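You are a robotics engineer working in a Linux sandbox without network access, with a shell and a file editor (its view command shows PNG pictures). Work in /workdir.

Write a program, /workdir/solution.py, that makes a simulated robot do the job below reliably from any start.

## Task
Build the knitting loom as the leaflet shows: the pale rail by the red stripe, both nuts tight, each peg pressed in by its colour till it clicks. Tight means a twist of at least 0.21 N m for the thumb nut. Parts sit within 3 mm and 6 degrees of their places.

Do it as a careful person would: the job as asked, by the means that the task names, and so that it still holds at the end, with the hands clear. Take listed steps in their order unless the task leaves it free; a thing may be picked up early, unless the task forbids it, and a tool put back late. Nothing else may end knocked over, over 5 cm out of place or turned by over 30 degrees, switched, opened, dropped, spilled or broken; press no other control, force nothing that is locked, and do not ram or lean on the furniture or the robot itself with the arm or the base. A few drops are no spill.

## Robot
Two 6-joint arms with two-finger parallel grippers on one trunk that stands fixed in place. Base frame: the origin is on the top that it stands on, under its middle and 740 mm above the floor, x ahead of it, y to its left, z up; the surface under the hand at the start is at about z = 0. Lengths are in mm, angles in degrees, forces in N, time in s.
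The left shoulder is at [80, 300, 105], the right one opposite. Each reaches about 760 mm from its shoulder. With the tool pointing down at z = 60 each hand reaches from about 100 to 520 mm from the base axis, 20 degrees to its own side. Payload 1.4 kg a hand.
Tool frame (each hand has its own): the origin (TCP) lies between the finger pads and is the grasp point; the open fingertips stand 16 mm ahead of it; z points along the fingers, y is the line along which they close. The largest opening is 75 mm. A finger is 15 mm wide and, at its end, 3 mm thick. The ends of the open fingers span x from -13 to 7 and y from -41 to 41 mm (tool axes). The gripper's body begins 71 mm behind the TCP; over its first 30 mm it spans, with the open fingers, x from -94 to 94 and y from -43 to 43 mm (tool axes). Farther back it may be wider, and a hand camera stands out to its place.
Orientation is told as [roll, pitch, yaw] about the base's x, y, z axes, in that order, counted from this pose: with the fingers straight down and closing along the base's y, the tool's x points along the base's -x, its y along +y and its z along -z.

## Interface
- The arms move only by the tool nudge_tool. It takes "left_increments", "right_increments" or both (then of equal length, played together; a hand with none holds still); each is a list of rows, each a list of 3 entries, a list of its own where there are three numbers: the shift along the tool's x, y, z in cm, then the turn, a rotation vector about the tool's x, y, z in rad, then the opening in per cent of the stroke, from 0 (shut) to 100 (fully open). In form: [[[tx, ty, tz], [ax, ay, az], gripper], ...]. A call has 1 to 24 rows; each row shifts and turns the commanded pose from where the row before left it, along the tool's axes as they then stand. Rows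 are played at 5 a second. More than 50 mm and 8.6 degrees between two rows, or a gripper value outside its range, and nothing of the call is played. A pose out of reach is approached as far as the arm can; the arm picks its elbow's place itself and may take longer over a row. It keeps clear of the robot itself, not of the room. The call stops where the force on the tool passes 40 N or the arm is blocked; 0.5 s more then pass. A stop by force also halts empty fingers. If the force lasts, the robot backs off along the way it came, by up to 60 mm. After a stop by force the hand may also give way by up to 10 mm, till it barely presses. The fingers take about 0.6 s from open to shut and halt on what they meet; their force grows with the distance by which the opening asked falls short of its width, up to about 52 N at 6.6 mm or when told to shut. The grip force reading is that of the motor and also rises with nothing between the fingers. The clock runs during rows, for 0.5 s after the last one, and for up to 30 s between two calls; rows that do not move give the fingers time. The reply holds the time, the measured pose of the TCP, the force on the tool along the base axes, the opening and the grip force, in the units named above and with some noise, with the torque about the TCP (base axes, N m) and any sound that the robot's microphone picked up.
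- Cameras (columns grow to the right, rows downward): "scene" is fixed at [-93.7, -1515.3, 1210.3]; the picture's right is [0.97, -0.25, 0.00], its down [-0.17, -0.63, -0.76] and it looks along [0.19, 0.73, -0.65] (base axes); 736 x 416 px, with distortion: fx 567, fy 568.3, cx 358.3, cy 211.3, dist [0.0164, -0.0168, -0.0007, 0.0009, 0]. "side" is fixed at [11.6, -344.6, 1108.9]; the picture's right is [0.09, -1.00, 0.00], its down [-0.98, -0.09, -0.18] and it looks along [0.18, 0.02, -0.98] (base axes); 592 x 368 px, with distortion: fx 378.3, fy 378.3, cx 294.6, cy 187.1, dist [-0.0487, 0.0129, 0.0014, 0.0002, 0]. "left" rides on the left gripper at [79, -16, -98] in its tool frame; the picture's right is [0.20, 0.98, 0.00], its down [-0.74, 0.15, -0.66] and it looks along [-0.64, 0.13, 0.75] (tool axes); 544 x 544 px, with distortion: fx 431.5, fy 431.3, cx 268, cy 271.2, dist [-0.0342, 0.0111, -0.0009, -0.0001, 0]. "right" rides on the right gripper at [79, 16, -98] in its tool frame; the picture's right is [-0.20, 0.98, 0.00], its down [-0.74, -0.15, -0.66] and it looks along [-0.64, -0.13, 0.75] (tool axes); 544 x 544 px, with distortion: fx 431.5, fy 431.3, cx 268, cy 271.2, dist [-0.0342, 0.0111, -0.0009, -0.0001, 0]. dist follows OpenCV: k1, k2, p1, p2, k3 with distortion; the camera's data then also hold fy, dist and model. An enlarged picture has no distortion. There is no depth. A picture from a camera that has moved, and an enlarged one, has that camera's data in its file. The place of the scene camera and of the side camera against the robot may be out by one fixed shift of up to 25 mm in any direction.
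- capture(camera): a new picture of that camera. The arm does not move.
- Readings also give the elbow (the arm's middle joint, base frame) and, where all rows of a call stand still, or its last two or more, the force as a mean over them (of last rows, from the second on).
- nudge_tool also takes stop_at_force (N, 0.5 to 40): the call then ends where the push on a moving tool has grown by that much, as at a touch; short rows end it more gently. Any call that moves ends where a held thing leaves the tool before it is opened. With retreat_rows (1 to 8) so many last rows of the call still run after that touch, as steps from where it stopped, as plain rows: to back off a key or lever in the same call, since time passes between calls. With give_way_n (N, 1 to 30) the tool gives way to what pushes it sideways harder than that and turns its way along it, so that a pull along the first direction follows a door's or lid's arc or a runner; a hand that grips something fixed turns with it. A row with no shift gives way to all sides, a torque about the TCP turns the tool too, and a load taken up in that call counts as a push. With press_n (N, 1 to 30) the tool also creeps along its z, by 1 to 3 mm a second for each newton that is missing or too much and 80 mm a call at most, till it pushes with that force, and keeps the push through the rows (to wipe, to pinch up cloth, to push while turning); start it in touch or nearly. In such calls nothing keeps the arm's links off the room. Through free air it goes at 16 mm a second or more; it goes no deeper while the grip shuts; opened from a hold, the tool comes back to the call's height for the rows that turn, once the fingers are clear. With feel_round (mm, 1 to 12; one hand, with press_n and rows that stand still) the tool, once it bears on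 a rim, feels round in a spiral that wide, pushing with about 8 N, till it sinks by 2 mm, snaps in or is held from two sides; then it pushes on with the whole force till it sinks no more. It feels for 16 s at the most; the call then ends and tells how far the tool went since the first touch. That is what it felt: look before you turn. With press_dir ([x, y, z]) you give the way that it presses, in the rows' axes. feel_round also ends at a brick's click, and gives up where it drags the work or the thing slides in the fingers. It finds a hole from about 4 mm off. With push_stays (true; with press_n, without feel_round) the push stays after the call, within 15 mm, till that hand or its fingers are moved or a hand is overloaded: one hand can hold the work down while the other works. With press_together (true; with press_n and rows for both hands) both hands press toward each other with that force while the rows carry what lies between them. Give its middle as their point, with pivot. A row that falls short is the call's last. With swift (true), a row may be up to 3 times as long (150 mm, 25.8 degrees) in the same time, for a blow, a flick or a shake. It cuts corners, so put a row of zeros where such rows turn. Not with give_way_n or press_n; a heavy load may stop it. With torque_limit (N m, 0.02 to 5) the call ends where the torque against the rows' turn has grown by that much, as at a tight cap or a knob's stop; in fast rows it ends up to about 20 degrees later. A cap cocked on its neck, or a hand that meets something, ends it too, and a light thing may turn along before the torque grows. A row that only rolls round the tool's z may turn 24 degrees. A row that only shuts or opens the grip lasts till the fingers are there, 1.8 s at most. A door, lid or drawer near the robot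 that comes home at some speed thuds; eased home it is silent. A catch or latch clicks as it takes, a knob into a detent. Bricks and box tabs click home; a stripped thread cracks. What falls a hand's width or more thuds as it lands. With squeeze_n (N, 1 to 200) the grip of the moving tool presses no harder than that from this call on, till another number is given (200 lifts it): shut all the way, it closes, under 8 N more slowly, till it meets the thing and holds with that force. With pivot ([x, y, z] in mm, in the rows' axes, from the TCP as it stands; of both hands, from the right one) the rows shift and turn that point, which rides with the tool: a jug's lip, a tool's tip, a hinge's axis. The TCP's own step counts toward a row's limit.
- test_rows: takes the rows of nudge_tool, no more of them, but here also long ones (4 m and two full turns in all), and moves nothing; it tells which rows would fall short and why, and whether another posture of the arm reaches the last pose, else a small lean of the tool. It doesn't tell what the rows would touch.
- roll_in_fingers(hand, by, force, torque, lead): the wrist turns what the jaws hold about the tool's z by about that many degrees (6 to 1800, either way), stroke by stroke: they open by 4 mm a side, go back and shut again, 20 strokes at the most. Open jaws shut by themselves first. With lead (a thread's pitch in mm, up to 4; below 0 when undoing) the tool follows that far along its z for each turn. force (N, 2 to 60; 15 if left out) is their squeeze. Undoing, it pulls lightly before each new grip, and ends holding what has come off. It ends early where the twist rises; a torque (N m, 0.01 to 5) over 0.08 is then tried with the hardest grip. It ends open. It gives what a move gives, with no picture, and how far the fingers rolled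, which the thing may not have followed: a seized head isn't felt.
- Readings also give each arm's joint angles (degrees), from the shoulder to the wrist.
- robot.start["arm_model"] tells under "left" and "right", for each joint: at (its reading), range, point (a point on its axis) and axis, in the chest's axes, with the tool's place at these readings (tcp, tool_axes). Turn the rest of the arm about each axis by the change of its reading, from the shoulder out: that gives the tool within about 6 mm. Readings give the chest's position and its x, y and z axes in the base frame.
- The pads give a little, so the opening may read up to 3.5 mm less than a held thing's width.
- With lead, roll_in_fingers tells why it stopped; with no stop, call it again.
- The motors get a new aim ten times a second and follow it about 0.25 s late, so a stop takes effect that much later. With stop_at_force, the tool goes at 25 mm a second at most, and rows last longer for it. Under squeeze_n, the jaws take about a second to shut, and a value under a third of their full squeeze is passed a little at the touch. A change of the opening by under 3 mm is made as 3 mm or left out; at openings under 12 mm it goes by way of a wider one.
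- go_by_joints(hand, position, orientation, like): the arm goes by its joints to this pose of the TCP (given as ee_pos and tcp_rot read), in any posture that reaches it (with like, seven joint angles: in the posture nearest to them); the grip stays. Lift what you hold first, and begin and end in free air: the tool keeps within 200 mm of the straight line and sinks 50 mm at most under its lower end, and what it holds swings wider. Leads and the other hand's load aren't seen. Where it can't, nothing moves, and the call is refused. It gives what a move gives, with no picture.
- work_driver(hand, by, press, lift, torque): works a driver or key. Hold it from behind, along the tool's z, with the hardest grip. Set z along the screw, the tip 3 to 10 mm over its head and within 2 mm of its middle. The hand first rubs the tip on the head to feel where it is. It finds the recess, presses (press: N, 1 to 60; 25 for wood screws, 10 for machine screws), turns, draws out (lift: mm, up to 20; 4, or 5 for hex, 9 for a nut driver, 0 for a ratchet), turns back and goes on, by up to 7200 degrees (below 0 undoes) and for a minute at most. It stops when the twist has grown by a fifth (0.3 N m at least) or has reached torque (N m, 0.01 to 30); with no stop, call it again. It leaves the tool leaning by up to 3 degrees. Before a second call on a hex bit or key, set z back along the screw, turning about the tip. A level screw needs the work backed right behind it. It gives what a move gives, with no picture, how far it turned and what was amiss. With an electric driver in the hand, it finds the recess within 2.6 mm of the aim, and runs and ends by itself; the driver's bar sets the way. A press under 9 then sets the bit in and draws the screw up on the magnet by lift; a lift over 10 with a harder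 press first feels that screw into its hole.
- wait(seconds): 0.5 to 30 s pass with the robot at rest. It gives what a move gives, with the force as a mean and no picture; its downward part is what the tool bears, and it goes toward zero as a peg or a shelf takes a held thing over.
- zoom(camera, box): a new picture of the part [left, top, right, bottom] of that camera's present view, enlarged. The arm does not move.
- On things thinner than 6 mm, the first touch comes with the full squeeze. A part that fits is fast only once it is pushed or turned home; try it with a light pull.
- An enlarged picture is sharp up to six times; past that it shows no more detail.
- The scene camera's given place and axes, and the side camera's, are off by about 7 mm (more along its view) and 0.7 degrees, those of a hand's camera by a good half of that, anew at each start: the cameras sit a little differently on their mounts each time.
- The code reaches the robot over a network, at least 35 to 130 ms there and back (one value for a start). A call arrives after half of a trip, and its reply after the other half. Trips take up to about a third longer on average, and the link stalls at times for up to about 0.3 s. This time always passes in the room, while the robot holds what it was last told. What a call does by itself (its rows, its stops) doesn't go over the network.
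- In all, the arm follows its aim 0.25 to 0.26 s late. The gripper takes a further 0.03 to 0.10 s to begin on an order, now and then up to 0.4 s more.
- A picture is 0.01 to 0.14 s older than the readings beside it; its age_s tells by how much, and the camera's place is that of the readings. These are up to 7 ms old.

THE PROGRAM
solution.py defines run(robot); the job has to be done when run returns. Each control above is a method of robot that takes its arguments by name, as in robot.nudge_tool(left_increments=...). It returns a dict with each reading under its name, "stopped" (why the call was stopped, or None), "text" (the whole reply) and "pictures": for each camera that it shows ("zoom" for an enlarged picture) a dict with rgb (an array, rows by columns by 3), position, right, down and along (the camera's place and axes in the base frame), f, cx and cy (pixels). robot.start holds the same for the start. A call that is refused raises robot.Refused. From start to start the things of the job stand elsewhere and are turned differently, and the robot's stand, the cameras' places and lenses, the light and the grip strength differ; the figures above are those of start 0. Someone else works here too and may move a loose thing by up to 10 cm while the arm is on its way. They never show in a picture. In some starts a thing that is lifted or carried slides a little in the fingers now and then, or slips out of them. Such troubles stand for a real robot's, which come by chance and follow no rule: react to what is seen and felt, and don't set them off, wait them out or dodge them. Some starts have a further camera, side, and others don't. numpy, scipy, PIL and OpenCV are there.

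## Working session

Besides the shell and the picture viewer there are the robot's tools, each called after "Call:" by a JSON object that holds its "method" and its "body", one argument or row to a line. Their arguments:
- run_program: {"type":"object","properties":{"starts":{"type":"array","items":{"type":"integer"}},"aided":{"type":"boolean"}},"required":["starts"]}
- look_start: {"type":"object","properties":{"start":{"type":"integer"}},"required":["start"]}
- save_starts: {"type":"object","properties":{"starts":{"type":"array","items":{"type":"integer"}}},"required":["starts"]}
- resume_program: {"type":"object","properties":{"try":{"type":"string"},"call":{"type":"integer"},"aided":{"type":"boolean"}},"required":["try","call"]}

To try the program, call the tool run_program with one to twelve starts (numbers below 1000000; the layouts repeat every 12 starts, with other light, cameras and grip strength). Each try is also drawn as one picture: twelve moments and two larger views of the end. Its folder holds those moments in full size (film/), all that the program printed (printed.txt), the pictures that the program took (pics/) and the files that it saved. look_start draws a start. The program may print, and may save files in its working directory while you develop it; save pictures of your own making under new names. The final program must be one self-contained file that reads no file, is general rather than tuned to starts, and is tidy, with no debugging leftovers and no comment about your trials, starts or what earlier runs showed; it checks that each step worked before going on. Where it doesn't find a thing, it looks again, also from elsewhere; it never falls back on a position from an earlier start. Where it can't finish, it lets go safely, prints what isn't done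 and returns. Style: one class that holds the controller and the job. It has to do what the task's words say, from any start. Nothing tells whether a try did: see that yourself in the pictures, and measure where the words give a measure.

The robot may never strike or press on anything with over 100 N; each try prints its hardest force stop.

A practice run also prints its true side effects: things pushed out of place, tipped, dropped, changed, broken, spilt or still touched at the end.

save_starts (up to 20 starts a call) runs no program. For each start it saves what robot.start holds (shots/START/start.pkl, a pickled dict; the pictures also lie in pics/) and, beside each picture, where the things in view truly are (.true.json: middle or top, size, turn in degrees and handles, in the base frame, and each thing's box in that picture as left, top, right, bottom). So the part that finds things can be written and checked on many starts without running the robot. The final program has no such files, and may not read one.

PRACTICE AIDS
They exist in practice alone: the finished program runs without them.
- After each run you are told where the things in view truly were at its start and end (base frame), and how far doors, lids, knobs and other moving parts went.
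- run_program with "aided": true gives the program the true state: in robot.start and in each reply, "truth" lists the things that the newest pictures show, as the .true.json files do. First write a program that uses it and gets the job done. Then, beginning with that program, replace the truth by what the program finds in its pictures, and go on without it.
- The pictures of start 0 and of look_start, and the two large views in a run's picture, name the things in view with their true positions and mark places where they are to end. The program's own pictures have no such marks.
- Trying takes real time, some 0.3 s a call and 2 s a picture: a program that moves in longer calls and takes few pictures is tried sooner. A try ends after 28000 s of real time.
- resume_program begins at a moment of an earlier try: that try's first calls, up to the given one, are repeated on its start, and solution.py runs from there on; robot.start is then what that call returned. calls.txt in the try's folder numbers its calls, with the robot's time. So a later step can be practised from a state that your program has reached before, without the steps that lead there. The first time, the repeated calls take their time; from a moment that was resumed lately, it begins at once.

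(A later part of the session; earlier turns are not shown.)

```bash
cd /workdir && cat src/a_geo.py src/b_vis.py
```

```text
"""Builds the knitting loom with the right arm, guided by that hand's camera.

Lengths are in mm, joint angles in degrees and poses are 4 x 4 matrices. The world frame has the
table top at z = 0 and keeps the arm's foot where the arm model puts it.
"""
from contextlib import suppress
from functools import cache
from itertools import combinations, permutations, product
from types import SimpleNamespace as Record

import cv2
import numpy as np
from scipy.spatial import ConvexHull
from scipy.spatial.transform import Rotation

norm = np.linalg.norm
EX, EY, EZ = np.eye(3)
DOWN = np.diag([-1.0, 1.0, -1.0])


# ---------------------------------------------------------------- poses

def turn(vector):
    """The rotation matrix of a rotation vector in radians."""
    return cv2.Rodrigues(np.asarray(vector, float))[0]


def turn_about(axis, degrees):
    return turn(np.radians(degrees) * axis)


def turn_vector(matrix):
    return Rotation.from_matrix(matrix).as_rotvec()


def pose(rotation=np.eye(3), at=(0, 0, 0)):
    result = np.eye(4)
    result[:3, :3], result[:3, 3] = rotation, at
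    return result


def frame_of(axes, at):
    return pose(Rotation.from_matrix(np.array(axes).T).as_matrix(), at)


def inverse(frame):
    return pose(frame[:3, :3].T, -frame[:3, :3].T @ frame[:3, 3])


def place(frame, points):
    return np.asarray(points, float) @ frame[:3, :3].T + frame[:3, 3]


def shifted(frame, by):
    return pose(frame[:3, :3], frame[:3, 3] + by)


def twisted(frame, twist):
    """The frame shifted by twist[:3] and turned about its own origin by twist[3:]."""
    return pose(turn(twist[3:]) @ frame[:3, :3], frame[:3, 3] + twist[:3])


def twist_between(start, end):
    return np.r_[end[:3, 3] - start[:3, 3], turn_vector(end[:3, :3] @ start[:3, :3].T)]


def level(at, heading):
    """An upright frame with its x axis at this heading in degrees."""
    return pose(turn_about(EZ, heading), at)


def facing(heading, lean=0):
    """The hand's axes when its camera looks along this heading and its fingers lean that way."""
    return turn_about(EZ, heading) @ turn_about(EY, -lean) @ DOWN


def heading_of(vector):
    return np.degrees(np.arctan2(vector[1], vector[0]))


def wrapped(angle, period=360):
    return (angle + period / 2) % period - period / 2


def unit(vector):
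    return vector / norm(vector, axis=-1, keepdims=True)


def spread(across, up, tilt, spin):
    """How unsure a pose is: each column is a twist of one standard deviation."""
    return np.diag([across, across, up, *np.radians([tilt, tilt, spin])])


def both(rotation):
    """A rotation applied to the two halves of a twist."""
    return np.kron(np.eye(2), rotation)


def lever(offset):
    """Carries a twist over to a point at this offset."""
    result = np.eye(6)
    result[:3, 3:] = np.cross(offset, np.eye(3))
    return result


# ---------------------------------------------------------------- the arm

JOINTS, STROKE = [0, 1, 3, 4, 5, 6], 75
STICTION = np.array([0.3, -0.3, 0.3, -0.45, 0.5, 0.6])  # degrees, signed so that a wiggle barely moves the tool
DRAG = np.array([0.15, 0.2, 0.22, 0.55, 0.35, 0.8])  # degrees by which a moving joint trails its command
WIGGLE = (2.5, -2.2, 1.9, -1.6, 1.35, -1.1, 0.8, -0.5, 0)
MASSES = (1.2, 1.0, 0.45, 0.4, 0.6)  # kg, from the upper arm to the gripper
NEAR, FAR, TUCKED = (-15, 107, 85, 90, 0), (-5, 84, 83, 90, 0), (-28, 120, 85, 90)
HOME, AFIELD = np.array([-75.0, *NEAR]), (5, 95, 80, 90, 0)
# Postures that together show all of the table within reach, and each joint at work.
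VIEWS = np.array([(-12, -5, 106, 78, 90, 38), (24, -28, 121, 63, 90, 0), (9, 1, 101, 84, 66, -17),
                  (50, 1, 101, 84, 115, 16), (44, -5, 106, 78, 90, -72),
                  *[(bearing, *TUCKED, -108) for bearing in (45, 0, -50)], (-75, *NEAR),
                  *[(bearing, *FAR) for bearing in (-80, -55, -28, 0, 28, 53, 77)],
                  *[(bearing, *NEAR) for bearing in (77, 47, 15, -15, -45)],
                  *[(bearing, *TUCKED, 108) for bearing in (-45, 0, 50)]], float)


def arm_of(start):
    model = start["arm_model"]["right"]
    chest = pose(np.array(start["chest axes"]).T, start["chest position"])
    return Record(at=np.array(model["at"])[JOINTS], limits=np.array(model["range"])[JOINTS].T,
                  points=place(chest, model["point"])[JOINTS],
                  axes=unit(np.array(model["axis"])[JOINTS]) @ chest[:3, :3].T,
                  tool=chest @ frame_of(model["tool_axes"], model["tcp"]))


def tool_of(reply):
    return pose(Rotation.from_euler("xyz", reply["right_tcp_rot"], degrees=True).as_matrix() @ DOWN,
                reply["right_ee_pos"])


def posture(arm, joints):
    """The tool's pose, its twist for a degree of each joint, and the places and axes of the joints."""
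    moved, points, axes = np.eye(4), np.zeros((6, 3)), np.zeros((6, 3))
    for number, (point, axis, angle) in enumerate(zip(arm.points, arm.axes, joints - arm.at)):
        points[number], axes[number], rotation = place(moved, point), moved[:3, :3] @ axis, turn_about(axis, angle)
        moved = moved @ pose(rotation, point - rotation @ point)
    tool = moved @ arm.tool
    return Record(tool=tool, points=points, axes=axes,
                  rates=np.radians(np.c_[np.cross(axes, tool[:3, 3] - points), axes].T))


def weight_on_joints(state):
    """The torque of the arm's own weight about each joint, in N m."""
    middles = [*(state.points[1:4] + state.points[2:5]) / 2, state.points[5], place(state.tool, (-44, 0, -90))]
    return np.array([sum(np.cross(middles[link] - state.points[joint], -0.0098 * MASSES[link] * EZ)
                         for link in range(max(joint - 1, 0), 5)) @ state.axes[joint] for joint in range(6)])


def joints_at(arm, tool, near=None):
    """The joint angles for a tool pose, whatever their limits, or None where the arm is too short."""
    joints = np.array([heading_of(tool[:3, 3] - arm.points[0]), 20, 85, 65, 90, 0]) if near is None else near
    scale = np.repeat([1, 200], 3)
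    for _ in range(25):
        state = posture(arm, joints)
        miss, rates = scale * twist_between(state.tool, tool), scale[:, None] * state.rates
        if norm(miss) < 0.01:
            return joints
        step = np.linalg.solve(rates.T @ rates + 0.005 * np.eye(6), rates.T @ miss)
        joints = joints + step * min(1, 35 / abs(step).max())
    return None


# ---------------------------------------------------------------- the kit and the hand

PLATE_TOP, BLOCK_TOP, PIN_TOP, STUD_TOP = 8, 34, 64, 82
PIN_X, PIN_Y = 130, 28
PEG_LENGTH, PEG_SPIGOT, PEG_HEAD = 56, 12, 51
PEG_PLACES = (-80, -40, 0, 40, 80)
PEGS, RAILS, SLABS = ("orange", "teal"), ("pale", "dark"), ("pale", "dark", "bar", "holder")
SUPPORTS, FLOORS = ("stand", "holder", *RAILS), (0, 8, 18, 34, 56)  # what a part may fall on, and how high that is
HEIGHT = {"pale": 22, "dark": 22, "bar": 14, "nut": 15, "holder": 18}
HOLES = {"pale": [(x, 0) for x in (-PIN_X, *PEG_PLACES, PIN_X)],
         "dark": [(x, 0) for x in (-PIN_X, *PEG_PLACES, PIN_X)],
         "bar": [(-PIN_Y, 0), (0, 0), (PIN_Y, 0)],
         "nut": [(0, 0)],
         "holder": list(product((-84, -42, 0, 42, 84), (-22.5, 22.5)))}
HOLE_PITCH = {"pale": 40, "dark": 40, "bar": PIN_Y, "holder": 42}
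COUNT = {"stand": 1, "holder": 1, "pale": 1, "dark": 1, "bar": 2, "nut": 2, "orange": 5, "teal": 5}


def solid(points, stuff, traced=True):
    """A convex piece of a thing; the outline of a traced one is looked for in pictures."""
    points = np.array(list(points), float)
    middle = (points.min(0) + points.max(0)) / 2
    planes = np.unique(ConvexHull(points).equations.round(6), axis=0)
    return Record(points=points, planes=planes, stuff=stuff, traced=traced, middle=middle,
                  half=np.ptp(points, axis=0) / 2, radius=norm(points - middle, axis=1).max())


def box(xs, ys, zs, stuff, traced=True, rounding=0.0):
    corners = np.array(list(product(xs, ys, zs)), float)
    if rounding:
        corners -= rounding * np.sign(corners - corners.mean(0))
        ball = unit(np.array([d for d in product((-2.0, -1, 0, 1, 2), repeat=3) if any(d)]))
        corners = (corners[:, None] + rounding * ball).reshape(-1, 3)
        corners = corners[ConvexHull(corners).vertices]
    return solid(corners, stuff, traced)


def lathe(profile, stuff, x=0.0, y=0.0, sides=32, traced=True):
    """A turned piece round an upright axis, from pairs of height and radius."""
    angles = np.linspace(0, 2 * np.pi, sides, endpoint=False)
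    return solid([(x + r * np.cos(a), y + r * np.sin(a), z) for z, r in profile for a in angles], stuff, traced)


def drilled(kind, length, width, stuff, bore):
    """A slab with holes. Of a grey or white one, only the top stands out against the table."""
    xs, ys, top = (-length / 2, length / 2), (-width / 2, width / 2), HEIGHT[kind]
    pieces = [box(xs, ys, (0, top), stuff)] if kind in RAILS else [
        box(xs, ys, (0, top - 0.1), "flank", traced=False), box(xs, ys, (top - 0.1, top), stuff)]
    lining = "bore" if stuff == "steel" else "hole"
    return pieces + [lathe([(top, bore), (top + 0.02, bore)], lining, x, y) for x, y in HOLES[kind]]


def stand_shape():
    pieces = [box((-160, 160), (-60, 60), (0, PLATE_TOP), "black", rounding=2.6),
              box((-100, 100), (-56.1, -44), (PLATE_TOP, PLATE_TOP + 0.3), "red")]
    for x in (-PIN_X, PIN_X):
        pieces.append(box((x - 20, x + 20), (-48, 48), (PLATE_TOP, BLOCK_TOP), "pale", rounding=1.6))
        for y, top, tip in ((-PIN_Y, PIN_TOP, 2.8), (0, STUD_TOP, 3.5), (PIN_Y, PIN_TOP, 2.8)):
            pieces.append(lathe([(BLOCK_TOP, 3.9), (top - 2, 3.9), (top, tip)], "steel", x, y))
    return pieces


def peg_shape(colour):
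    return [lathe([(0, 2.8), (2, 3.97), (PEG_SPIGOT, 3.97)], colour), lathe([(11.8, 6.17), (45.6, 6.17)], colour),
            lathe([(45.6, 6.17), (49, 7.94), (52.9, 7.94), (PEG_LENGTH, 4.8)], colour)]


def hand_shape(opening):
    """The fingers and their slides in the tool frame."""
    tip = [(6.5, 16, 0, 1.9), (-5, 16, 0, 1.9), (7, -14, 0, 7.5), (-30, -14, 0, 7.5)]
    root = tip[2:] + [(7, -54, 2, 24), (7, -66, 2, 24), (-90, -52, 4, 24), (-90, -66, 4, 24)]
    pieces = [solid([(x, side * (opening / 2 + y), z) for x, z, *ys in outline for y in ys], "finger", outline is tip)
              for side in (-1, 1) for outline in (tip, root)]
    half = max(43, opening / 2 + 23)
    return pieces + [box((-94, 8), (-half, half), (-88, -61), "finger", traced=False)]


SHAPES = {"stand": stand_shape(),
          "holder": drilled("holder", 210, 90, "white", 4.5),
          "pale": drilled("pale", 300, 26, "pale", 4.22),
          "dark": drilled("dark", 300, 26, "dark", 4.22),
          "bar": drilled("bar", 88, 26, "steel", 4.55),
          "nut": [lathe([(4.5, 14.57), (15, 14.57)], "brass"), lathe([(0, 8), (4.5, 8)], "collar", traced=False),
                  lathe([(15, 4.35), (15.02, 4.35)], "bore")],
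          "orange": peg_shape("orange"),
          "teal": peg_shape("teal")}


def thing(kind, frame, shape=None):
    return Record(kind=kind, pose=frame, shape=SHAPES[kind] if shape is None else shape,
                  seen=None, missed=0, fast=False, tried=[])


def lying_peg(middle, heading, floor=0.0):
    """The pose of a peg that rests on its head and shoulder, with the head toward this heading."""
    rotation = turn_about(EZ, heading) @ turn_about(EY, 87)
    return pose(rotation, np.r_[middle[:2], floor + 6.85] - rotation[:, 2] * PEG_LENGTH / 2)


def middle_of(item):
    return place(item.pose, EZ * (PEG_LENGTH if item.kind in PEGS else HEIGHT.get(item.kind, 0)) / 2)


def distance(one, other):
    return norm(middle_of(one) - middle_of(other))


def resting(kind, frame, floor=0.0):
    """The nearest pose in which the thing lies on a floor of this height."""
    if kind in PEGS:
        return lying_peg(middle_of(thing(kind, frame)), heading_of(frame[:3, 2]), floor)
    return level((*frame[:2, 3], floor), heading_of(frame[:3, 0]))


def twins_of(item):
    """The poses that are easily mistaken for a thing's own: a hole further along, or a lying peg end for end."""
    if item.kind in SLABS:
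        return [item.pose @ pose(at=way * HOLE_PITCH[item.kind] * EX) for way in (-1, 1)]
    if lies(item):
        return [level(middle_of(item), 180) @ shifted(item.pose, -middle_of(item))]
    return []


def first_hits(eye, rays, things):
    """For each ray: the depth and the stuff of the first piece that it meets, and that thing's number."""
    depth, owner = np.full(len(rays), np.inf), np.full(len(rays), -1)
    stuff = np.full(len(rays), "table", object)
    for number, item in enumerate(things):
        start, ways = place(inverse(item.pose), eye), rays @ item.pose[:3, :3]
        directions = unit(ways)
        for piece in item.shape:
            offset = piece.middle - start
            near = np.flatnonzero(offset @ offset - (directions @ offset) ** 2 < piece.radius ** 2)
            if not len(near):
                continue
            rate = ways[near] @ piece.planes[:, :3].T + 1e-12
            reach = -(piece.planes[:, :3] @ start + piece.planes[:, 3]) / rate
            enter = np.where(rate < 0, reach, 0).max(1)
            hit = (enter < np.where(rate > 0, reach, np.inf).min(1)) & (enter < depth[near])
            depth[near[hit]], stuff[near[hit]], owner[near[hit]] = enter[hit], piece.stuff, number
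    return depth, stuff, owner


def floor_under(item, supports):
    """The height of what lies under the middle part of a thing."""
    along = item.pose[:3, 2 if item.kind in PEGS else 0]
    spots = [np.r_[(middle_of(item) + shift * along)[:2], 200] for shift in (-16, 0, 16)]
    return max(0, *(200 - first_hits(spot, -EZ[None], supports)[0][0] for spot in spots))


def fixtures_of(start):
    """The robot's own parts that stand on the table: its mast, both feet and the resting left hand."""
    feet = [start["arm_model"][side]["point"][0][:2] for side in ("left", "right")]
    x, y, z = start["left_ee_pos"]
    pieces = [lathe([(0, 48), (30, 48)], "robot"), lathe([(0, 36), (400, 36)], "robot"),
              lathe([(z - 20, 45), (z + 60, 115), (z + 280, 115)], "robot", x, y)]
    for x, y in feet:
        pieces += [lathe([(0, 55), (145, 55)], "robot", x, y), box((x - 37, x + 37), (y - 100, y + 100), (0, 8), "robot")]
    return thing("robot", np.eye(4), pieces)


def skin_of(shape, spacing):
    """Points along all edges of a shape's pieces, at about this spacing."""
    points = []
    for piece in shape:
        for a, b in {tuple(sorted(pair)) for face in ConvexHull(piece.points).simplices for pair in combinations(face, 2)}:
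            points.append(np.linspace(piece.points[a], piece.points[b], 2 + int(norm(piece.points[a] - piece.points[b]) / spacing)))
    points = np.vstack(points)
    return points[np.unique(np.rint(points / (0.6 * spacing)), axis=0, return_index=True)[1]]


@cache
def hand_skin(opening):
    """Points on the fingers, the gripper's body and its camera, in the tool frame."""
< truncated lines 344-525 >
... 10, 600))
    steps = np.interp((np.arange(count) + 0.5) / count * run[-1], run, np.arange(len(run)))
    side, part = steps.astype(int), steps[:, None] % 1
    return corners[ring[side]] * (1 - part) + corners[ring[side + 1]] * part, unit(sides[side][:, ::-1] * (1, -1))


def outline(view, item, others):
    """The points of a thing's outline that should show in a view, with their normals and stuff."""
    points, normals, stuff = [np.zeros((0, 3))], [np.zeros((0, 2))], []
    for piece in item.shape:
        corners = place(item.pose, piece.points)
        ahead = place(inverse(view.camera), corners)[:, 2]
        if piece.traced and ahead.min() < 30 < ahead.max() and len(corners) == 8:
            cuts = [corners[a] + (corners[b] - corners[a]) * (30 - ahead[a]) / (ahead[b] - ahead[a])
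                    for a, b in product(np.flatnonzero(ahead < 30), np.flatnonzero(ahead > 30))]
            corners = np.vstack([corners[ahead > 30], cuts])
        elif not piece.traced or ahead.min() < 5:
            continue
        rim, outward = rim_of(view, corners, 2.5 if piece.radius < 40 else 6)
        points.append(rim)
        normals.append(outward)
        stuff += [piece.stuff] * len(rim)
    points, normals, stuff = np.vstack(points), np.vstack(normals), np.array(stuff, object)
    keep = in_picture(view, project(view, points))
    points, normals, stuff = points[keep], normals[keep], stuff[keep]
    pixels, depth = project(view, points), place(inverse(view.camera), points)[:, 2]
    rays = rays_through(view, np.vstack([pixels - 1.2 * normals, pixels + 2.5 * normals]))
    far, met, owner = (np.split(a, 2) for a in first_hits(view.camera[:3, 3], rays, [item, *others]))
    keep = ((owner[0] == 0) & (met[0] == stuff) & (met[1] != stuff) & (far[0] > depth - 8)
            & (far[1] > depth - np.where(owner[1] == 0, 6, 3)))
    return points[keep], normals[keep], stuff[keep]


def edge_strength(view, pixels, normals, stuff, reach):
    """Along each normal, in half pixels: the colour change, and how much it looks like this stuff's edge."""
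    offsets = np.arange(-reach - 2.5, reach + 2.6, 0.5)
    colours = colours_at(view, pixels[:, None] + offsets[:, None] * normals[:, None])
    tones = np.sqrt(np.maximum(colours, 0))
    change = norm(tones[:, 6:-4] - tones[:, 4:-6], axis=2)
    brighter = (tones[:, 8:-2] - tones[:, 2:-8]).mean(2)
    gate = np.ones_like(change)
    for name in set(stuff):
        rows = stuff == name
        if name in COLOURS:
            like = likeness(colours[rows], name)
            inside = like[:, 1:-9]
            if name in ("brass", "pale"):
                inside = np.maximum(inside, (colours[rows, 1:-9, 1] > 0.85) & (brighter[rows] < 0))
            elif name == "orange":
                inside = np.maximum(inside, 0.6 * likeness(colours[rows, 1:-9], "dark"))
            elif name == "teal":
                inside = np.maximum(inside, 0.6 * cv2.dilate(inside, np.ones((1, 8)), anchor=(7, 0)))
            gate[rows] = inside * (1 - 0.9 * like[:, 10:])
        elif name not in ("steel", "bore"):
            gate[rows] = (brighter[rows] < 0) == (name == "white")
    return offsets[5:-5], change, gate * change ** 2 / (change ** 2 + 0.035 ** 2)


def edge_rates(view, points, normals, origin):
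    """How far each outline point moves along its normal, in pixels, for a twist about origin."""
    local = place(inverse(view.camera), points)
    rate = np.c_[normals, -(normals * local[:, :2]).sum(1) / local[:, 2]] * view.f / local[:, 2:]
    rate = rate @ view.camera[:3, :3].T
    return np.c_[rate, np.cross(points - origin, rate)]


def search_pose(view, item, others, doubt):
    """Tries many poses at once and gives the best step, in standard deviations of the doubt."""
    points, normals, stuff = outline(view, item, others)
    if len(points) < 12:
        return np.zeros(6)
    rates = edge_rates(view, points, normals, item.pose[:3, 3]) @ doubt
    reach = int(np.clip(3 * norm(rates, axis=1).max(), 4, 60))
    strength = edge_strength(view, project(view, points), normals, stuff, reach)[2]
    dice, rows = np.random.default_rng(0), np.arange(len(points))
    steps = np.vstack([np.zeros(6), 1.2 * dice.normal(size=(500, 6))])
    for blur in np.geomspace(max(reach / 3, 2), 1.5, 5):
        wide = cv2.GaussianBlur(cv2.dilate(strength, np.ones((1, int(blur) | 1))), (0, 1), blur)
        columns = np.clip(np.rint(2 * (steps @ rates.T + reach)).astype(int), 0, 4 * reach)
        score = wide[rows, columns].mean(1) - 0.002 * (steps ** 2).sum(1)
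        best = steps[np.argsort(-score)[:25]]
        steps = np.vstack([best, best[dice.integers(8, size=300)]
                           + dice.normal(size=(300, 25)) @ (best - best.mean(0)) / 7])
    return steps[0]


def fit(view, item, others, doubt):
    """Moves a thing's outline onto the edges in a view; blur may swell the whole outline a little.

    Gives the pose, what the edges tell about it (an information matrix and their pull), how many
    outline points should show, the share of them that lie on an edge, and the support that this makes.
    """
    trial = thing(item.kind, item.pose, item.shape)
    step = np.r_[search_pose(view, trial, others, doubt), 0]
    for reach, tolerance in ((5, 1.5), (3, 0.8), (3, 0.6)):
        trial.pose = twisted(item.pose, doubt @ step[:6])
        points, normals, stuff = outline(view, trial, others)
        if len(points) < 12:
            return Record(pose=item.pose, count=0, share=0.0, support=0.0)
        offsets, change, strength = edge_strength(view, project(view, points), normals, stuff, reach)
        peaks = (change >= np.roll(change, 1, 1)) & (change >= np.roll(change, -1, 1))
        rows, peak = np.arange(len(points)), (strength * peaks * change ** 0.3 / (1 + (offsets / reach) ** 2)).argmax(1)
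        mass = np.maximum(change - 0.6 * change[rows, peak, None], 0) * (abs(offsets - offsets[peak, None]) < 1.6) + 1e-9
        gaps, found = mass @ offsets / mass.sum(1), (strength * peaks)[rows, peak] > 0.25
        rates = edge_rates(view, points, normals, trial.pose[:3, 3])
        scaled, before = np.c_[rates @ doubt, np.full(len(points), SWELL)], np.r_[step[:6], 0]
        for _ in range(4):
            misses = gaps - scaled @ (step - before)
            weights = found / (1 + (misses / tolerance) ** 2) ** 2 / (0.6 + len(points) / 300)
            step = step + np.linalg.solve(scaled.T * weights @ scaled + np.eye(7), scaled.T @ (weights * misses) - step)
    misses, shared = gaps - scaled @ (step - before), rates.T @ weights
    good = found & (abs(misses) < 1 + 0.2 * view.f / norm(points - view.camera[:3, 3], axis=1))
    return Record(pose=twisted(item.pose, doubt @ step[:6]), pull=rates.T @ (weights * misses),
                  information=rates.T * weights @ rates - np.outer(shared, shared) / (weights.sum() + SWELL ** -2),
                  points=points, good=good, stuff=stuff, misses=misses, normals=normals, swell=step[6] * SWELL, found=found,  # DEV
                  count=len(points), share=good.mean(), support=good.sum() - 0.6 * len(points))


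def holes_in(view):
    """The rims of dark oval spots, as arrays of pixels."""
    red, rims = cv2.GaussianBlur(view.rgb[..., 0], (0, 0), 0.7), []
    for size, darkness in product((17, 41), (0.8, 0.62)):
        dark = red < darkness * cv2.morphologyEx(red, cv2.MORPH_CLOSE, np.ones((size, size)))
        for contour in cv2.findContours(dark.astype(np.uint8), cv2.RETR_LIST, cv2.CHAIN_APPROX_NONE)[0]:
            if not 12 <= len(contour) <= 150 or cv2.contourArea(contour, True) > 0:
                continue
            middle, axes, angle = cv2.fitEllipse(contour)
            oval = abs(cv2.contourArea(contour) / (np.pi / 4 * axes[0] * axes[1] + 1e-6) - 1) < 0.08
            if oval and axes[0] > 2.5 and all(norm(rim.mean(0) - middle) > 5 for rim in rims):
                around = np.linspace(0, 2 * np.pi, 16, endpoint=False)
                rim = np.c_[np.cos(around), np.sin(around)] * (np.array(axes) + 1) / 2
                rims.append(middle + rim @ turn_about(EZ, angle)[:2, :2].T)
    return rims


def patches_of(view, stuff, height, least):
    """Patches of this stuff with at least that area in square mm, as points on a level plane."""
    mask = cv2.morphologyEx((likeness(view.rgb, stuff) > 0.5).astype(np.uint8), cv2.MORPH_OPEN, np.ones((3, 3)))
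    count, labels, stats, _ = cv2.connectedComponentsWithStats(mask)
    for label in range(1, count):
        if stats[label, cv2.CC_STAT_AREA] >= 60:
            points = at_height(view, np.argwhere(labels == label)[:, ::-1], height)
            distance = norm(points.mean(0) - view.camera[:3, 3])
            if distance < 600 and len(points) * (distance / view.f) ** 2 > least:
                yield points[::1 + len(points) // 1500]


def stand_guesses(view):
    """Poses of the stand that agree with a red stripe in the view."""
    for points in patches_of(view, "red", PLATE_TOP, 600):
        middle = points.mean(0)
        along = np.linalg.svd(points - middle, full_matrices=False)[2][0]
        run = (points - middle) @ along
        for way, slide in product((along, -along), (run.max() - 100, run.min() + 100)):
            yield level(middle + slide * along + 50 * np.cross(EZ, way) - PLATE_TOP * EZ, heading_of(way))


def peg_guesses(view, colour, floor):
    """Poses of lying pegs that agree with the patches of their colour."""
    for points in patches_of(view, colour, floor + 7, 120):
        for _ in range(3):
            if len(points) < 40:
                break
            lanes = []
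            for heading in range(0, 180, 6):
                across = points @ turn_about(EZ, heading)[:, 1]
                lanes += [(abs(across - offset) < 6.5, heading) for offset in np.arange(across.min(), across.max(), 2)]
            inside = max(lanes, key=lambda lane: lane[0].sum())[0]
            middle = points[inside].mean(0)
            along, across = np.linalg.svd(points[inside] - middle, full_matrices=False)[2][:2]
            run = (points[inside] - middle) @ along
            ends = (run.max() - 30, run.min() + 30)
            for way, slide in product((along, -along), ends if abs(ends[0] - ends[1]) > 8 else [np.mean(ends)]):
                yield lying_peg(middle + slide * along, heading_of(way), floor)
            points = points[abs((points - middle) @ across) > 11]


def drilled_guesses(view, kind, floor):
    """Poses of a rail, bar, nut or the holder that put its holes on holes in the view."""
    spots = []
    for rim in view.holes:
        points = at_height(view, rim, floor + HEIGHT[kind])
        radii = norm(points - points.mean(0), axis=1)
        around = colours_at(view, (rim.mean(0) + 1.7 * (rim - rim.mean(0)))[None])
        wood = {name: likeness(around, name).mean() for name in RAILS}
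        suits = wood[kind] > 0.3 if kind in RAILS else kind == "nut" or max(wood.values()) < 0.8
        if suits and 3 < radii.min() and radii.max() < 7 and norm(points[0] - view.camera[:3, 3]) < 560:
            spots.append(points.mean(0) - HEIGHT[kind] * EZ)
    if kind == "nut":
        return [level(spot, 0) for spot in spots]
    model, guesses = np.array([(x, y, 0.0) for x, y in HOLES[kind]]), []
    for (a, b), (c, d) in product(combinations(spots, 2), permutations(model, 2)):
        if norm(d - c) < 100 and abs(norm(b - a) / norm(d - c) - 1) < 0.06:
            guess = level((a + b) / 2, heading_of(b - a) - heading_of(d - c)) @ pose(at=-(c + d) / 2)
            gaps = norm(place(guess, model)[:, None] - np.array(spots), axis=2).min(1)
            guesses.append((np.maximum(1 - (gaps / 6) ** 2, 0).sum(), guess))
    kept = []
    for votes, guess in sorted(guesses, key=lambda entry: -entry[0]):
        rivals = [(more, norm(other[:3, 3] - guess[:3, 3])) for more, other in kept]
        if not any(gap < 10 or (gap < SHAPES[kind][0].radius and more > votes + 0.8) for more, gap in rivals):
            kept.append((votes, guess))
    return [guess for _, guess in kept[:12]]


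def detect(view, kind, others, doubt, floor=0.0):
    """The fits of all things of this kind that show clearly in a view and rest on this floor."""
    if kind == "stand":
        guesses = stand_guesses(view)
    elif kind in PEGS:
        guesses = peg_guesses(view, kind, floor)
    else:
        guesses = drilled_guesses(view, kind, floor)
    supports, guesses = [item for item in others if item.kind in SUPPORTS], [thing(kind, guess) for guess in guesses]
    if kind not in SUPPORTS:
        guesses = [guess for guess in guesses if abs(floor_under(guess, supports) - floor) < 1 or not floor]
    fits = [fit(view, guess, others, doubt) for guess in guesses]
    fits = [f for f in fits if (f.count >= 40 and f.share > 0.65) or (kind in PEGS and f.count >= 28 and f.share > 0.85)]
    fits.sort(key=lambda f: -f.support)
    room, found = 12 if kind in PEGS else SHAPES[kind][0].radius, []
    while fits:
        best = fits.pop(0)
        gaps = [norm(middle_of(thing(kind, f.pose)) - middle_of(thing(kind, best.pose))) for f in fits]
        if not any(12 < gap < room and f.support > 0.93 * best.support for f, gap in zip(fits, gaps)):
            found.append(best)
        fits = [f for f, gap in zip(fits, gaps) if gap > room]
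    return found


CELL = 5
TABLE = np.moveaxis(np.mgrid[-100:700:CELL, -1000:400:CELL, 0:1][..., 0], 0, -1).astype(float)


def bare_table_in(view, things):
    """Which cells of the table a view shows, and which of them look bare."""
    pixels, eye = project(view, TABLE), view.camera[:3, 3]
    shown = in_picture(view, pixels, 8) & (norm(TABLE - eye, axis=2) < 700)
    shown[shown] = first_hits(eye, TABLE[shown] - eye, things)[2] < 0
    light = np.log(cv2.GaussianBlur(np.maximum(view.rgb.mean(2), 0), (0, 0), 1) + 0.05)
    colour = cv2.blur(view.rgb, (5, 5))
    busy = cv2.morphologyEx(light, cv2.MORPH_GRADIENT, np.ones((5, 5))) > 0.2
    covered = cv2.dilate(np.uint8(busy | (np.ptp(colour, axis=2) > 0.16 * (colour.max(2) + 0.05))), np.ones((11, 11)))
    return shown, shown & (cv2.remap(covered, pixels.astype(np.float32), None, cv2.INTER_NEAREST) == 0)


def clutter_gaps(covered, things):
    """For each cell of the table, how far it is from large things that aren't part of the kit."""
    covered = np.uint8(covered)
    for item in things:
        cells = (place(item.pose, thing_skin(item.kind)) - TABLE[0, 0])[:, 1::-1] / CELL
        cv2.polylines(covered, [cv2.convexHull(cells.astype(np.int32))], True, 0, 11)
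    _, labels, stats, _ = cv2.connectedComponentsWithStats(cv2.morphologyEx(covered, cv2.MORPH_OPEN, np.ones((2, 2))))
    clutter = np.uint8((labels > 0) & (stats[labels, cv2.CC_STAT_AREA] > 300))
    clutter = cv2.morphologyEx(clutter, cv2.MORPH_CLOSE, np.ones((15, 15)))
    outside, inside = (cv2.distanceTransform(mask, cv2.DIST_L2, 5) for mask in (1 - clutter, clutter))
    return CELL * np.minimum(outside - inside, 100)
```

```bash
cd /workdir && sed -n 340,460p src/a_geo.py; sed -n 1,75p src/b_vis.py; cat src/c_est.py
```

```text
@cache
def hand_skin(opening):
    """Points on the fingers, the gripper's body and its camera, in the tool frame."""
    fingers = hand_shape(opening)
    body = [box((70, 105), (-8, 42), (-135, -88), "robot"), box((0, 70), (-20, 30), (-135, -100), "robot"),
            lathe([(-200, 35), (-88, 35)], "robot", -44, sides=12)]
    return np.vstack([skin_of(fingers[0:4:2], 3), skin_of([fingers[1], *fingers[3:], *body], 10)])


@cache
def thing_skin(kind):
    return skin_of(SHAPES[kind], 6)


def clearance(points, things, enough=30.0):
    """The least gap between these points and the things, counted up to enough."""
    for item in things:
        local = place(inverse(item.pose), points)
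        for piece in item.shape:
            if piece.stuff not in ("hole", "bore"):
                near = local[(abs(local - piece.middle) < piece.half + max(enough, 0)).all(1)]
                if len(near):
                    enough = min(enough, (near @ piece.planes[:, :3].T + piece.planes[:, 3]).max(1).min())
    return enough


def overlap(one, other):
    return distance(one, other) < 9 or clearance(place(one.pose, thing_skin(one.kind)), [other], 0) < -4.5


# ---------------------------------------------------------------- the grips and the steps

GRIP_DEPTH = 9.5  # how far ahead of the TCP the fingertips hold a part
PRESS_LEAN = 8  # degrees; leaning so, the soft wrist doesn't dodge sideways under a push
PRESS_LIMIT = 31  # N
NUT_GRIP, NUT_OPENING, PITCH = 12, 42, 1.25
TIGHT = 0.32  # N m, half as much again as the job asks for


def lies(item):
    return item.kind in PEGS and item.pose[2, 2] < 0.9


def grips_for(item):
    """The ways to take a part.

    From a direct one it can be built in without being put down first. A skew one turns it as the fingers shut.
    """
    if lies(item):
        holds = [(EZ * along, heading, width) for along, width in ((PEG_HEAD, 16), (34, 12.5), (20, 12.5))
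                 for heading in (0, 180)]
        holds += [((0, aside, PEG_LENGTH / 2), heading, PEG_LENGTH)
                  for aside, heading in ((0, 90), (0, 270), (3.5, 90), (-3.5, 270))]
    elif item.kind in PEGS:
        holds = [(EZ * PEG_HEAD, heading, 16) for heading in range(0, 360, 20)]
    elif item.kind == "nut":
        holds = [(EZ * NUT_GRIP, heading, 29.5) for heading in range(0, 360, 20)]
    else:
        holds = [((along, 0, 9.5), heading, 26) for along in (0, -15, 15) for heading in (0, 180)]
    usual, grips = PRESS_LEAN * (item.kind in PEGS and not lies(item)), []
    for number, (spot, heading, width) in enumerate(holds):
        skews = (0, 18, -18) if lies(item) and width < PEG_LENGTH else (0,)
        for lean, skew in product((0, 15, -15, 28, -28, 42, -42), skews):
            cost = abs(lean) / 30 + abs(skew) / 6 + abs(spot[0]) / 15 + abs(spot[1]) / 3 + (width == PEG_LENGTH)
            grips.append(Record(spot=spot, heading=heading, skew=skew, lean=usual + lean, width=width, cost=cost,
                                direct=number == 0 and lean <= 0 if lies(item) else lean == 0, opening=STROKE))
    return grips


def hand_on(item, grip, back=0):
    """The hand's pose for a grip, drawn back along its fingers."""
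    heading = heading_of(item.pose[:3, 2]) if lies(item) else heading_of(item.pose[:3, 0]) * (item.kind in SLABS)
    axes = facing(heading + grip.heading + grip.skew, grip.lean)
    return pose(axes, place(item.pose, grip.spot) + EZ * abs(grip.lean) / 25 - axes[:, 2] * (GRIP_DEPTH + back))


def alike(one, other):
    """Whether two grips would probably fail for the same reason."""
    return (abs(one.lean - other.lean) < 20 and abs(wrapped(one.heading - other.heading)) < 50
            and norm(np.subtract(one.spot, other.spot)) < 5)


def leaflet():
    """The steps in their order: which part goes where on what, and how far above that it first meets it."""
    def step(name, kind, on, seat, height, entry, headings=range(0, 360, 20)):
        return Record(name=name, kind=kind, on=on, seat=seat, height=height, entry=entry, headings=headings)

    rail_top = BLOCK_TOP + HEIGHT["pale"]
    bar_top, ends = rail_top + HEIGHT["bar"], (("left", -PIN_X), ("right", PIN_X))
    for rail, y in zip(RAILS, (-PIN_Y, PIN_Y)):
        yield step(f"{rail} rail", rail, "stand", (0, y), BLOCK_TOP, PIN_TOP - BLOCK_TOP, (0, 180))
    for end, x in ends:
        yield step(f"{end} clamp bar", "bar", "stand", (x, 0), rail_top, STUD_TOP - rail_top, (90, 270))
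    for end, x in ends:
        yield step(f"{end} thumb nut", "nut", "stand", (x, 0), bar_top, STUD_TOP - bar_top)
    for rail, colours in (("dark", ("teal", "orange")), ("pale", ("orange", "teal"))):
        for number, x in enumerate(PEG_PLACES):
            yield step(f"peg {number + 1} of the {rail} rail", colours[number % 2], rail, (x, 0),
                       HEIGHT[rail] - PEG_SPIGOT, PEG_SPIGOT)


def goal_of(step, parent, heading):
    """Where a step's part is to sit on its parent, turned to this heading."""
    return Record(parent=parent, local=level((*step.seat, step.height), heading))


def finished_loom(stand):
    """The parts as they will sit on the stand in the end."""
    parts = {"stand": stand}
    for step in leaflet():
        parts[step.kind] = thing(step.kind, parts[step.on].pose @ goal_of(step, stand, step.headings[0]).local)
        yield parts[step.kind]
# ---------------------------------------------------------------- pictures

SWELL = 0.3  # pixels
# The ranges of hue, saturation, chroma and vividness.
COLOURS = {"red": ((-12, 10), (0.22, 2), (0.2, 2), (0, 2)),
           "orange": ((10, 29), (0.3, 2), (0.1, 2), (0.88, 2)),
           "dark": ((11, 30), (0.18, 2), (0.02, 0.32), (0, 0.92)),
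           "pale": ((29, 85), (0.15, 0.6), (0.08, 2), (0, 2)),
           "brass": ((28, 62), (0.42, 2), (0.08, 2), (0, 2)),
           "teal": ((135, 200), (0.16, 2), (0.05, 2), (0, 2))}


def grey_of(rgb):
    """The colour cast of a picture, from its pixels of bare table."""
    pixels = cv2.blur(rgb[:200], (3, 3)).reshape(-1, 3)[::7].astype(float)
    top = pixels.max(1)
    pixels = pixels[(np.ptp(pixels, axis=1) < 0.27 * top) & (top > 60) & (top < 235)]
    return np.median(pixels / pixels.mean(1, keepdims=True), axis=0) if len(pixels) > 100 else np.ones(3)


def developed(picture, grey):
    """A picture without lens distortion and colour cast."""
    f, centre, rgb = picture["f"], np.array([picture["cx"], picture["cy"]]), picture["rgb"]
    ideal = np.array([[f, 0, centre[0]], [0, f, centre[1]], [0, 0, 1]])
    lens = ideal.copy()
    lens[1, 1] = picture.get("fy", f)
    maps = cv2.initUndistortRectifyMap(lens, np.array(picture.get("dist", np.zeros(5)), float), None, ideal,
                                       rgb.shape[1::-1], cv2.CV_32FC1)
    smooth = cv2.GaussianBlur((rgb / (255 * grey)).astype(np.float32), (0, 0), 0.6)
    return Record(rgb=cv2.remap(smooth, *maps, cv2.INTER_CUBIC, borderMode=cv2.BORDER_REPLICATE), f=f, centre=centre)


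def likeness(colours, stuff):
    """How much each colour of a two-dimensional array looks like this stuff, from 0 to 1."""
    hue, saturation, value = cv2.split(cv2.cvtColor(np.maximum(colours, 1e-3), cv2.COLOR_RGB2HSV))
    result = 1.0
    measures = wrapped(hue - 90) + 90, saturation, saturation * value, saturation + 0.6 * value
    for measure, (low, high), soft in zip(measures, COLOURS[stuff], (6, 0.1, 0.06, 0.1)):
        result = np.minimum(result, np.clip(0.5 + np.minimum(measure - low, high - measure) / soft, 0, 1))
    return result


def project(view, points):
    local = place(inverse(view.camera), points)
    return view.centre + view.f * local[..., :2] / np.maximum(local[..., 2:], 1)


def rays_through(view, pixels):
    return np.c_[(pixels - view.centre) / view.f, np.ones(len(pixels))] @ view.camera[:3, :3].T


def at_height(view, pixels, height):
    """Where the rays through these pixels meet a level plane."""
    eye, rays = view.camera[:3, 3], rays_through(view, pixels)
    return eye + rays * ((height - eye[2]) / np.minimum(rays[:, 2:], -1e-3))


def in_picture(view, pixels, margin=4):
    return ((pixels > margin) & (pixels < np.array(view.rgb.shape[1::-1]) - 1 - margin)).all(-1)


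def colours_at(view, pixels):
    return cv2.remap(view.rgb, pixels.astype(np.float32), None, cv2.INTER_LINEAR, borderMode=cv2.BORDER_REPLICATE)


def rim_of(view, corners, spacing):
    """Evenly spaced points on the outline of a convex piece, and their outward normals in the picture."""
    pixels = project(view, corners)
    ring = cv2.convexHull(pixels.astype(np.float32), returnPoints=False)[:, 0]
    ring = np.r_[ring, ring[0]]
    sides = np.diff(pixels[ring], axis=0)
    run = np.r_[0, np.cumsum(norm(sides, axis=1) + 1e-9)]
    count = int(np.clip(run[-1] / spacing, 10, 600))
    steps = np.interp((np.arange(count) + 0.5) / count * run[-1], run, np.arange(len(run)))
    side, part = steps.astype(int), steps[:, None] % 1
# ---------------------------------------------------------------- the controller and the job

ON_TABLE = spread(30, 0.1, 0.05, 20)
IN_HOLE = spread(0.5, 0.3, 2, 0)
CLUTTER_TOP = 160
HOVER = 50  # how far short of a grip the hand stops to look
DETOUR = 4  # the risk that is put on laying a part down and taking it again
HARD = 12  # the risk above which it pays to move something aside
SWEEP = 112  # degrees to either side in a stroke on a nut
# The way of a peg's head as the peg is stood up: away from the rail's side, above the table, the hand's lean.
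SWIVEL = ((62, 50, 0), (62, 22.5, 0), (31, 22.5, 0), (31, 45, 2), (22, 59, 4), (12, 65, 6), (1, 67, 6), (22, 80, 6))
# For each joint, in degrees: its offset, its sag for one N m, and a rest that changes as the arm moves.
FLAWS = np.array([[0] * 6, [0, 0.03, 0.05, 0.4, 0.9, 0.5], [0] * 6])
FLAW_DOUBTS = np.array([[0.1, 1, 1.2, 3, 2, 2.5], [0, 0.05, 0.08, 0.25, 0.3, 0.3], [0.1, 0.05, 0.07, 0.12, 0.15, 0.2]])


class LoomBuilder:
    """Keeps one Kalman filter over the arm's errors and the poses of all things, and does the job by it."""

    def __init__(self, robot):
        self.robot, self.arm = robot, arm_of(robot.start)
        self.flaws, self.covariance = FLAWS.copy(), np.diag(FLAW_DOUBTS.ravel() ** 2)
        self.joints = np.array(robot.start["right_joint angles"])[JOINTS]
        self.frames, self.things, self.held = [], [], None
        picture, tool = robot.start["pictures"]["right"], tool_of(robot.start)
        self.grey = grey_of(picture["rgb"])
        self.lens = Record(f=picture["f"], centre=(picture["cx"], picture["cy"]), size=picture["rgb"].shape[1::-1])
        self.table = thing("table", np.eye(4), [])
        self.foot = self.follow(thing("foot", np.eye(4), []), self.table, spread(0, 5, 0.7, 0))
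        self.wrist = Record(pose=tool)
        self.hand = self.follow(thing("hand", tool, []), self.wrist, spread(1.5, 1.5, 0.4, 0.4))
        mount = frame_of([picture["right"], picture["down"], picture["along"]], picture["position"])
        self.camera = self.follow(thing("camera", mount, []), self.hand, spread(3, 3, 0.5, 0.5))
        self.read(robot.start)
        self.aim, self.sent, self.opening, self.heard = self.joints, tool, STROKE, ""
        self.lead, self.trouble, self.mishaps, self.searches = np.zeros(6), None, 0, 0
        self.fixtures, self.clutter = fixtures_of(robot.start), np.full(TABLE.shape[:2], 500.0)

    # ------------------------------------------------------------ where everything is

    def follow(self, item, parent, doubt):
        """Takes a thing into the filter."""
        size = len(self.covariance)
        item.slot, self.covariance = slice(size, size + 6), np.pad(self.covariance, (0, 6))
        self.frames.append(item)
        self.tie(item, parent, item.pose, doubt)
        return item

    def tie(self, item, parent, frame, doubt, seat=None):
        """The thing is now at this pose and rides on parent, loose or in a seat."""
        item.parent, item.seat, item.pose, item.local = parent, seat, frame, inverse(parent.pose) @ frame
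        self.covariance[item.slot] = self.covariance[:, item.slot] = 0
        self.loosen(item, doubt)

    def loosen(self, item, doubt):
        """Allows for the thing having moved by this much."""
        own = both(item.parent.pose[:3, :3].T) @ doubt
        self.covariance[item.slot, item.slot] += own @ own.T

    def causes(self, joints):
        """What each of the flaws is multiplied by in this posture."""
        return np.array([np.ones(6), weight_on_joints(posture(self.arm, joints)), np.ones(6)])

    def refresh(self):
        causes = self.causes(self.joints)
        state = posture(self.arm, self.joints + (self.flaws * causes).sum(0))
        self.wrist.pose, self.wrist.rates = self.foot.local @ state.tool, np.tile(state.rates, 3) * causes.ravel()
        for item in self.frames * 3:
            item.pose = item.parent.pose @ item.local

    def rates(self, item):
        """The thing's twist for a change of each number in the filter."""
        if item is self.table:
            return np.zeros((6, len(self.covariance)))
        parent = self.foot if item is self.wrist else item.parent
        rates = lever(item.pose[:3, 3] - parent.pose[:3, 3]) @ self.rates(parent)
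        if item is self.wrist:
            rates[:, :FLAWS.size] = item.rates
        else:
            rates[:, item.slot] = both(parent.pose[:3, :3])
        return rates

    def rates_in_view(self, item):
        return self.rates(item) - lever(item.pose[:3, 3] - self.camera.pose[:3, 3]) @ self.rates(self.camera)

    def doubt_in_view(self, item):
        rates = self.rates_in_view(item)
        return 1.5 * np.linalg.cholesky(rates @ self.covariance @ rates.T + spread(0.3, 0.3, 0.1, 0.1) ** 2)

    def weigh(self, item, sighting):
        """What the fit of one thing means for the filter, and how surprising it is."""
        rates, sight = self.rates_in_view(item), np.r_[item.pose[:3, 3] - self.camera.pose[:3, 3], 0, 0, 0]
        shared = self.covariance @ rates.T
        unsure = rates @ shared + spread(0.1, 0.1, 0.04, 0.03) ** 2 + 0.001 ** 2 * np.outer(sight, sight)
        trust = np.linalg.inv(np.eye(6) + sighting.information @ unsure)
        pull = trust @ (sighting.pull + sighting.information @ twist_between(item.pose, sighting.pose))
        return shared, trust, pull, pull @ unsure @ pull

    def learn(self, item, sighting):
        """Corrects the filter by the fit of one thing; a surprise is put down to something having moved."""
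        surprise = self.weigh(item, sighting)[-1]
        if surprise > 12: note('surprise', item.kind, item.parent.kind if item is not self.hand else '', surprise, sighting.count, sighting.share, twist_between(item.pose, sighting.pose) * DEG)  # DEV
        if surprise > 25 and item is not self.hand:
            moved = item
            while moved.seat and not moved.parent.seen:
                moved = moved.parent
            self.loosen(moved, spread(4, 0, 0, 2) if moved.parent is self.table else spread(1.5, 1.5, 2, 1))
        shared, trust, pull, _ = self.weigh(item, sighting)
        gain, change = shared @ trust, shared @ pull
        self.covariance -= gain @ sighting.information @ shared.T
        self.covariance = (self.covariance + self.covariance.T) / 2
        self.flaws += change[:FLAWS.size].reshape(FLAWS.shape)
        for frame in self.frames:
            frame.local = twisted(frame.local, change[frame.slot])
        self.refresh()

    def read(self, reply):
        """Takes in the readings of a reply."""
        joints = joints_at(self.arm, tool_of(reply), np.array(reply["right_joint angles"])[JOINTS])
        kept, rest = np.exp(-norm(joints - self.joints) / 40), slice(FLAWS.size - 6, FLAWS.size)
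        self.flaws[-1] *= kept
        self.covariance[rest] *= kept
        self.covariance[:, rest] *= kept
        self.covariance[rest, rest] += (1 - kept ** 2) * np.diag(FLAW_DOUBTS[-1] ** 2)
        self.reply, self.joints, self.width, self.push = reply, joints, reply["right_width"], reply["right_force"][2]
        self.hand.shape = hand_shape(self.width)
        self.refresh()

    def all_of(self, *kinds):
        return [item for item in self.things if item.kind in kinds]

    def besides(self, *items):
        return [other for other in [self.hand, *self.things] if all(other is not item for item in items)]

    def obstacles(self, *spared):
        return [self.fixtures, *self.besides(self.hand, self.held, *spared)]

    # ------------------------------------------------------------ looking

    def track(self, view, item):
        """Looks for a thing where it should be: True if it is there, False if not, None if hidden."""
        view.camera = self.camera.pose
        others, doubt = self.besides(item), self.doubt_in_view(item)
        sighting = fit(view, item, others, doubt)
        margin = 0.12 if item.kind == "bar" else 0.05
        if sighting.count >= 40 and 0.3 < sighting.share < 1 - margin and not item.fast:
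            for twin in twins_of(item):
                rival = fit(view, thing(item.kind, twin), others, doubt + spread(2, 0, 0, 1))
                if rival.share > sighting.share + margin and rival.support > max(sighting.support, 0) + 10:
                    note('TWIN', item.kind, sighting.count, sighting.share, rival.count, rival.share)  # DEV
                    self.tie(item, self.hand if item is self.held else self.table, twin, spread(3, 0.1, 0.05, 2))
                    sighting = rival
        self.trace(view, item, sighting)  # DEV
        if sighting.count >= 25 and sighting.share > 0.55:
            self.learn(item, sighting)
            item.missed = 0
            return True
        return False if sighting.count >= 50 and sighting.share < 0.4 else None

    def discover(self, view, kind, floor):
        """Adds the things of this kind that lie in the view, or moves those there that are not where they were."""
        view.camera = self.camera.pose
        doubt = spread(3, 1, 0.5, 4) if self.all_of("stand") else spread(6, 6, 3, 3)
        sure = [item for item in self.things if item.seen or (item.seen is None and item.kind != kind)]
        for sighting in detect(view, kind, [self.hand, *sure], doubt, floor):
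            found = thing(kind, resting(kind, sighting.pose, floor))
            if any(item.kind == kind and overlap(found, item) for item in sure):
                continue
            strays = [item for item in self.all_of(kind) if not item.seen and item.parent is self.table]
            full = len(self.all_of(kind)) >= COUNT[kind]
            strays = [item for item in strays
                      if overlap(found, item) or distance(item, found) < (150 if full or item.missed else 20)]
            if strays:
                found = min(strays, key=lambda item: distance(item, found) - 100 * item.missed)
                if kind in SLABS and found.pose[:, 0] @ sighting.pose[:, 0] < 0:
                    sighting.pose = sighting.pose @ level((0, 0, 0), 180)
                self.tie(found, self.table, resting(kind, sighting.pose, floor), ON_TABLE)
            elif full:
                continue
            else:
                self.things.append(self.follow(found, self.table, ON_TABLE))
            self.learn(found, sighting)
            found.seen, found.missed = True, 0
            self.trace(view, found, sighting, "new")  # DEV

    def forget(self, item):
        self.things = [other for other in self.things if other is not item and other.parent is not item]

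    def discover_standing(self, view, parent):
        """Adds the pegs that stand in the holes of the holder."""
        for seat, colour in product(HOLES[parent.kind], PEGS):
            if any(item.parent is parent and item.seat == seat for item in self.things):
                continue
            view.camera = self.camera.pose
            peg = thing(colour, parent.pose @ pose(at=(*seat, HEIGHT[parent.kind] - PEG_SPIGOT)))
            pixels = project(view, place(peg.pose, np.outer([16, 30, 52], EZ)))
            if in_picture(view, pixels).all() and likeness(colours_at(view, pixels[None]), colour).mean() > 0.6:
                sighting = fit(view, peg, self.besides(), IN_HOLE + spread(0.5, 0.5, 0, 0))
                if sighting.count >= 35 and sighting.share > 0.75:
                    self.things.append(self.follow(peg, parent, IN_HOLE))
                    peg.seat, peg.seen = seat, self.track(view, peg)

    def study(self, view, kinds=()):
        """Checks all known things against a view and searches it for more of these kinds."""
        for item in sorted(self.things, key=lambda item: -item.shape[0].radius):
            item.seen = self.track(view, item)
            item.missed += item.seen is False
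        for item in self.things:
            if item.seen and item.seat and item.parent.seen is None:
                item.parent.seen = True
        lost = {item.kind for item in self.things if item.missed and item.parent is self.table}
        kinds = [kind for kind in COUNT if kind in kinds or kind in lost]
        view.holes = holes_in(view) if kinds else []
        for kind in kinds:
            if kind in PEGS:
                for holder in self.all_of("holder"):
                    self.discover_standing(view, holder)
            for floor in FLOORS if kind in lost and kind not in SUPPORTS else [0]:
                if sum(bool(item.seen) for item in self.all_of(kind)) < COUNT[kind]:
                    self.discover(view, kind, floor)
```

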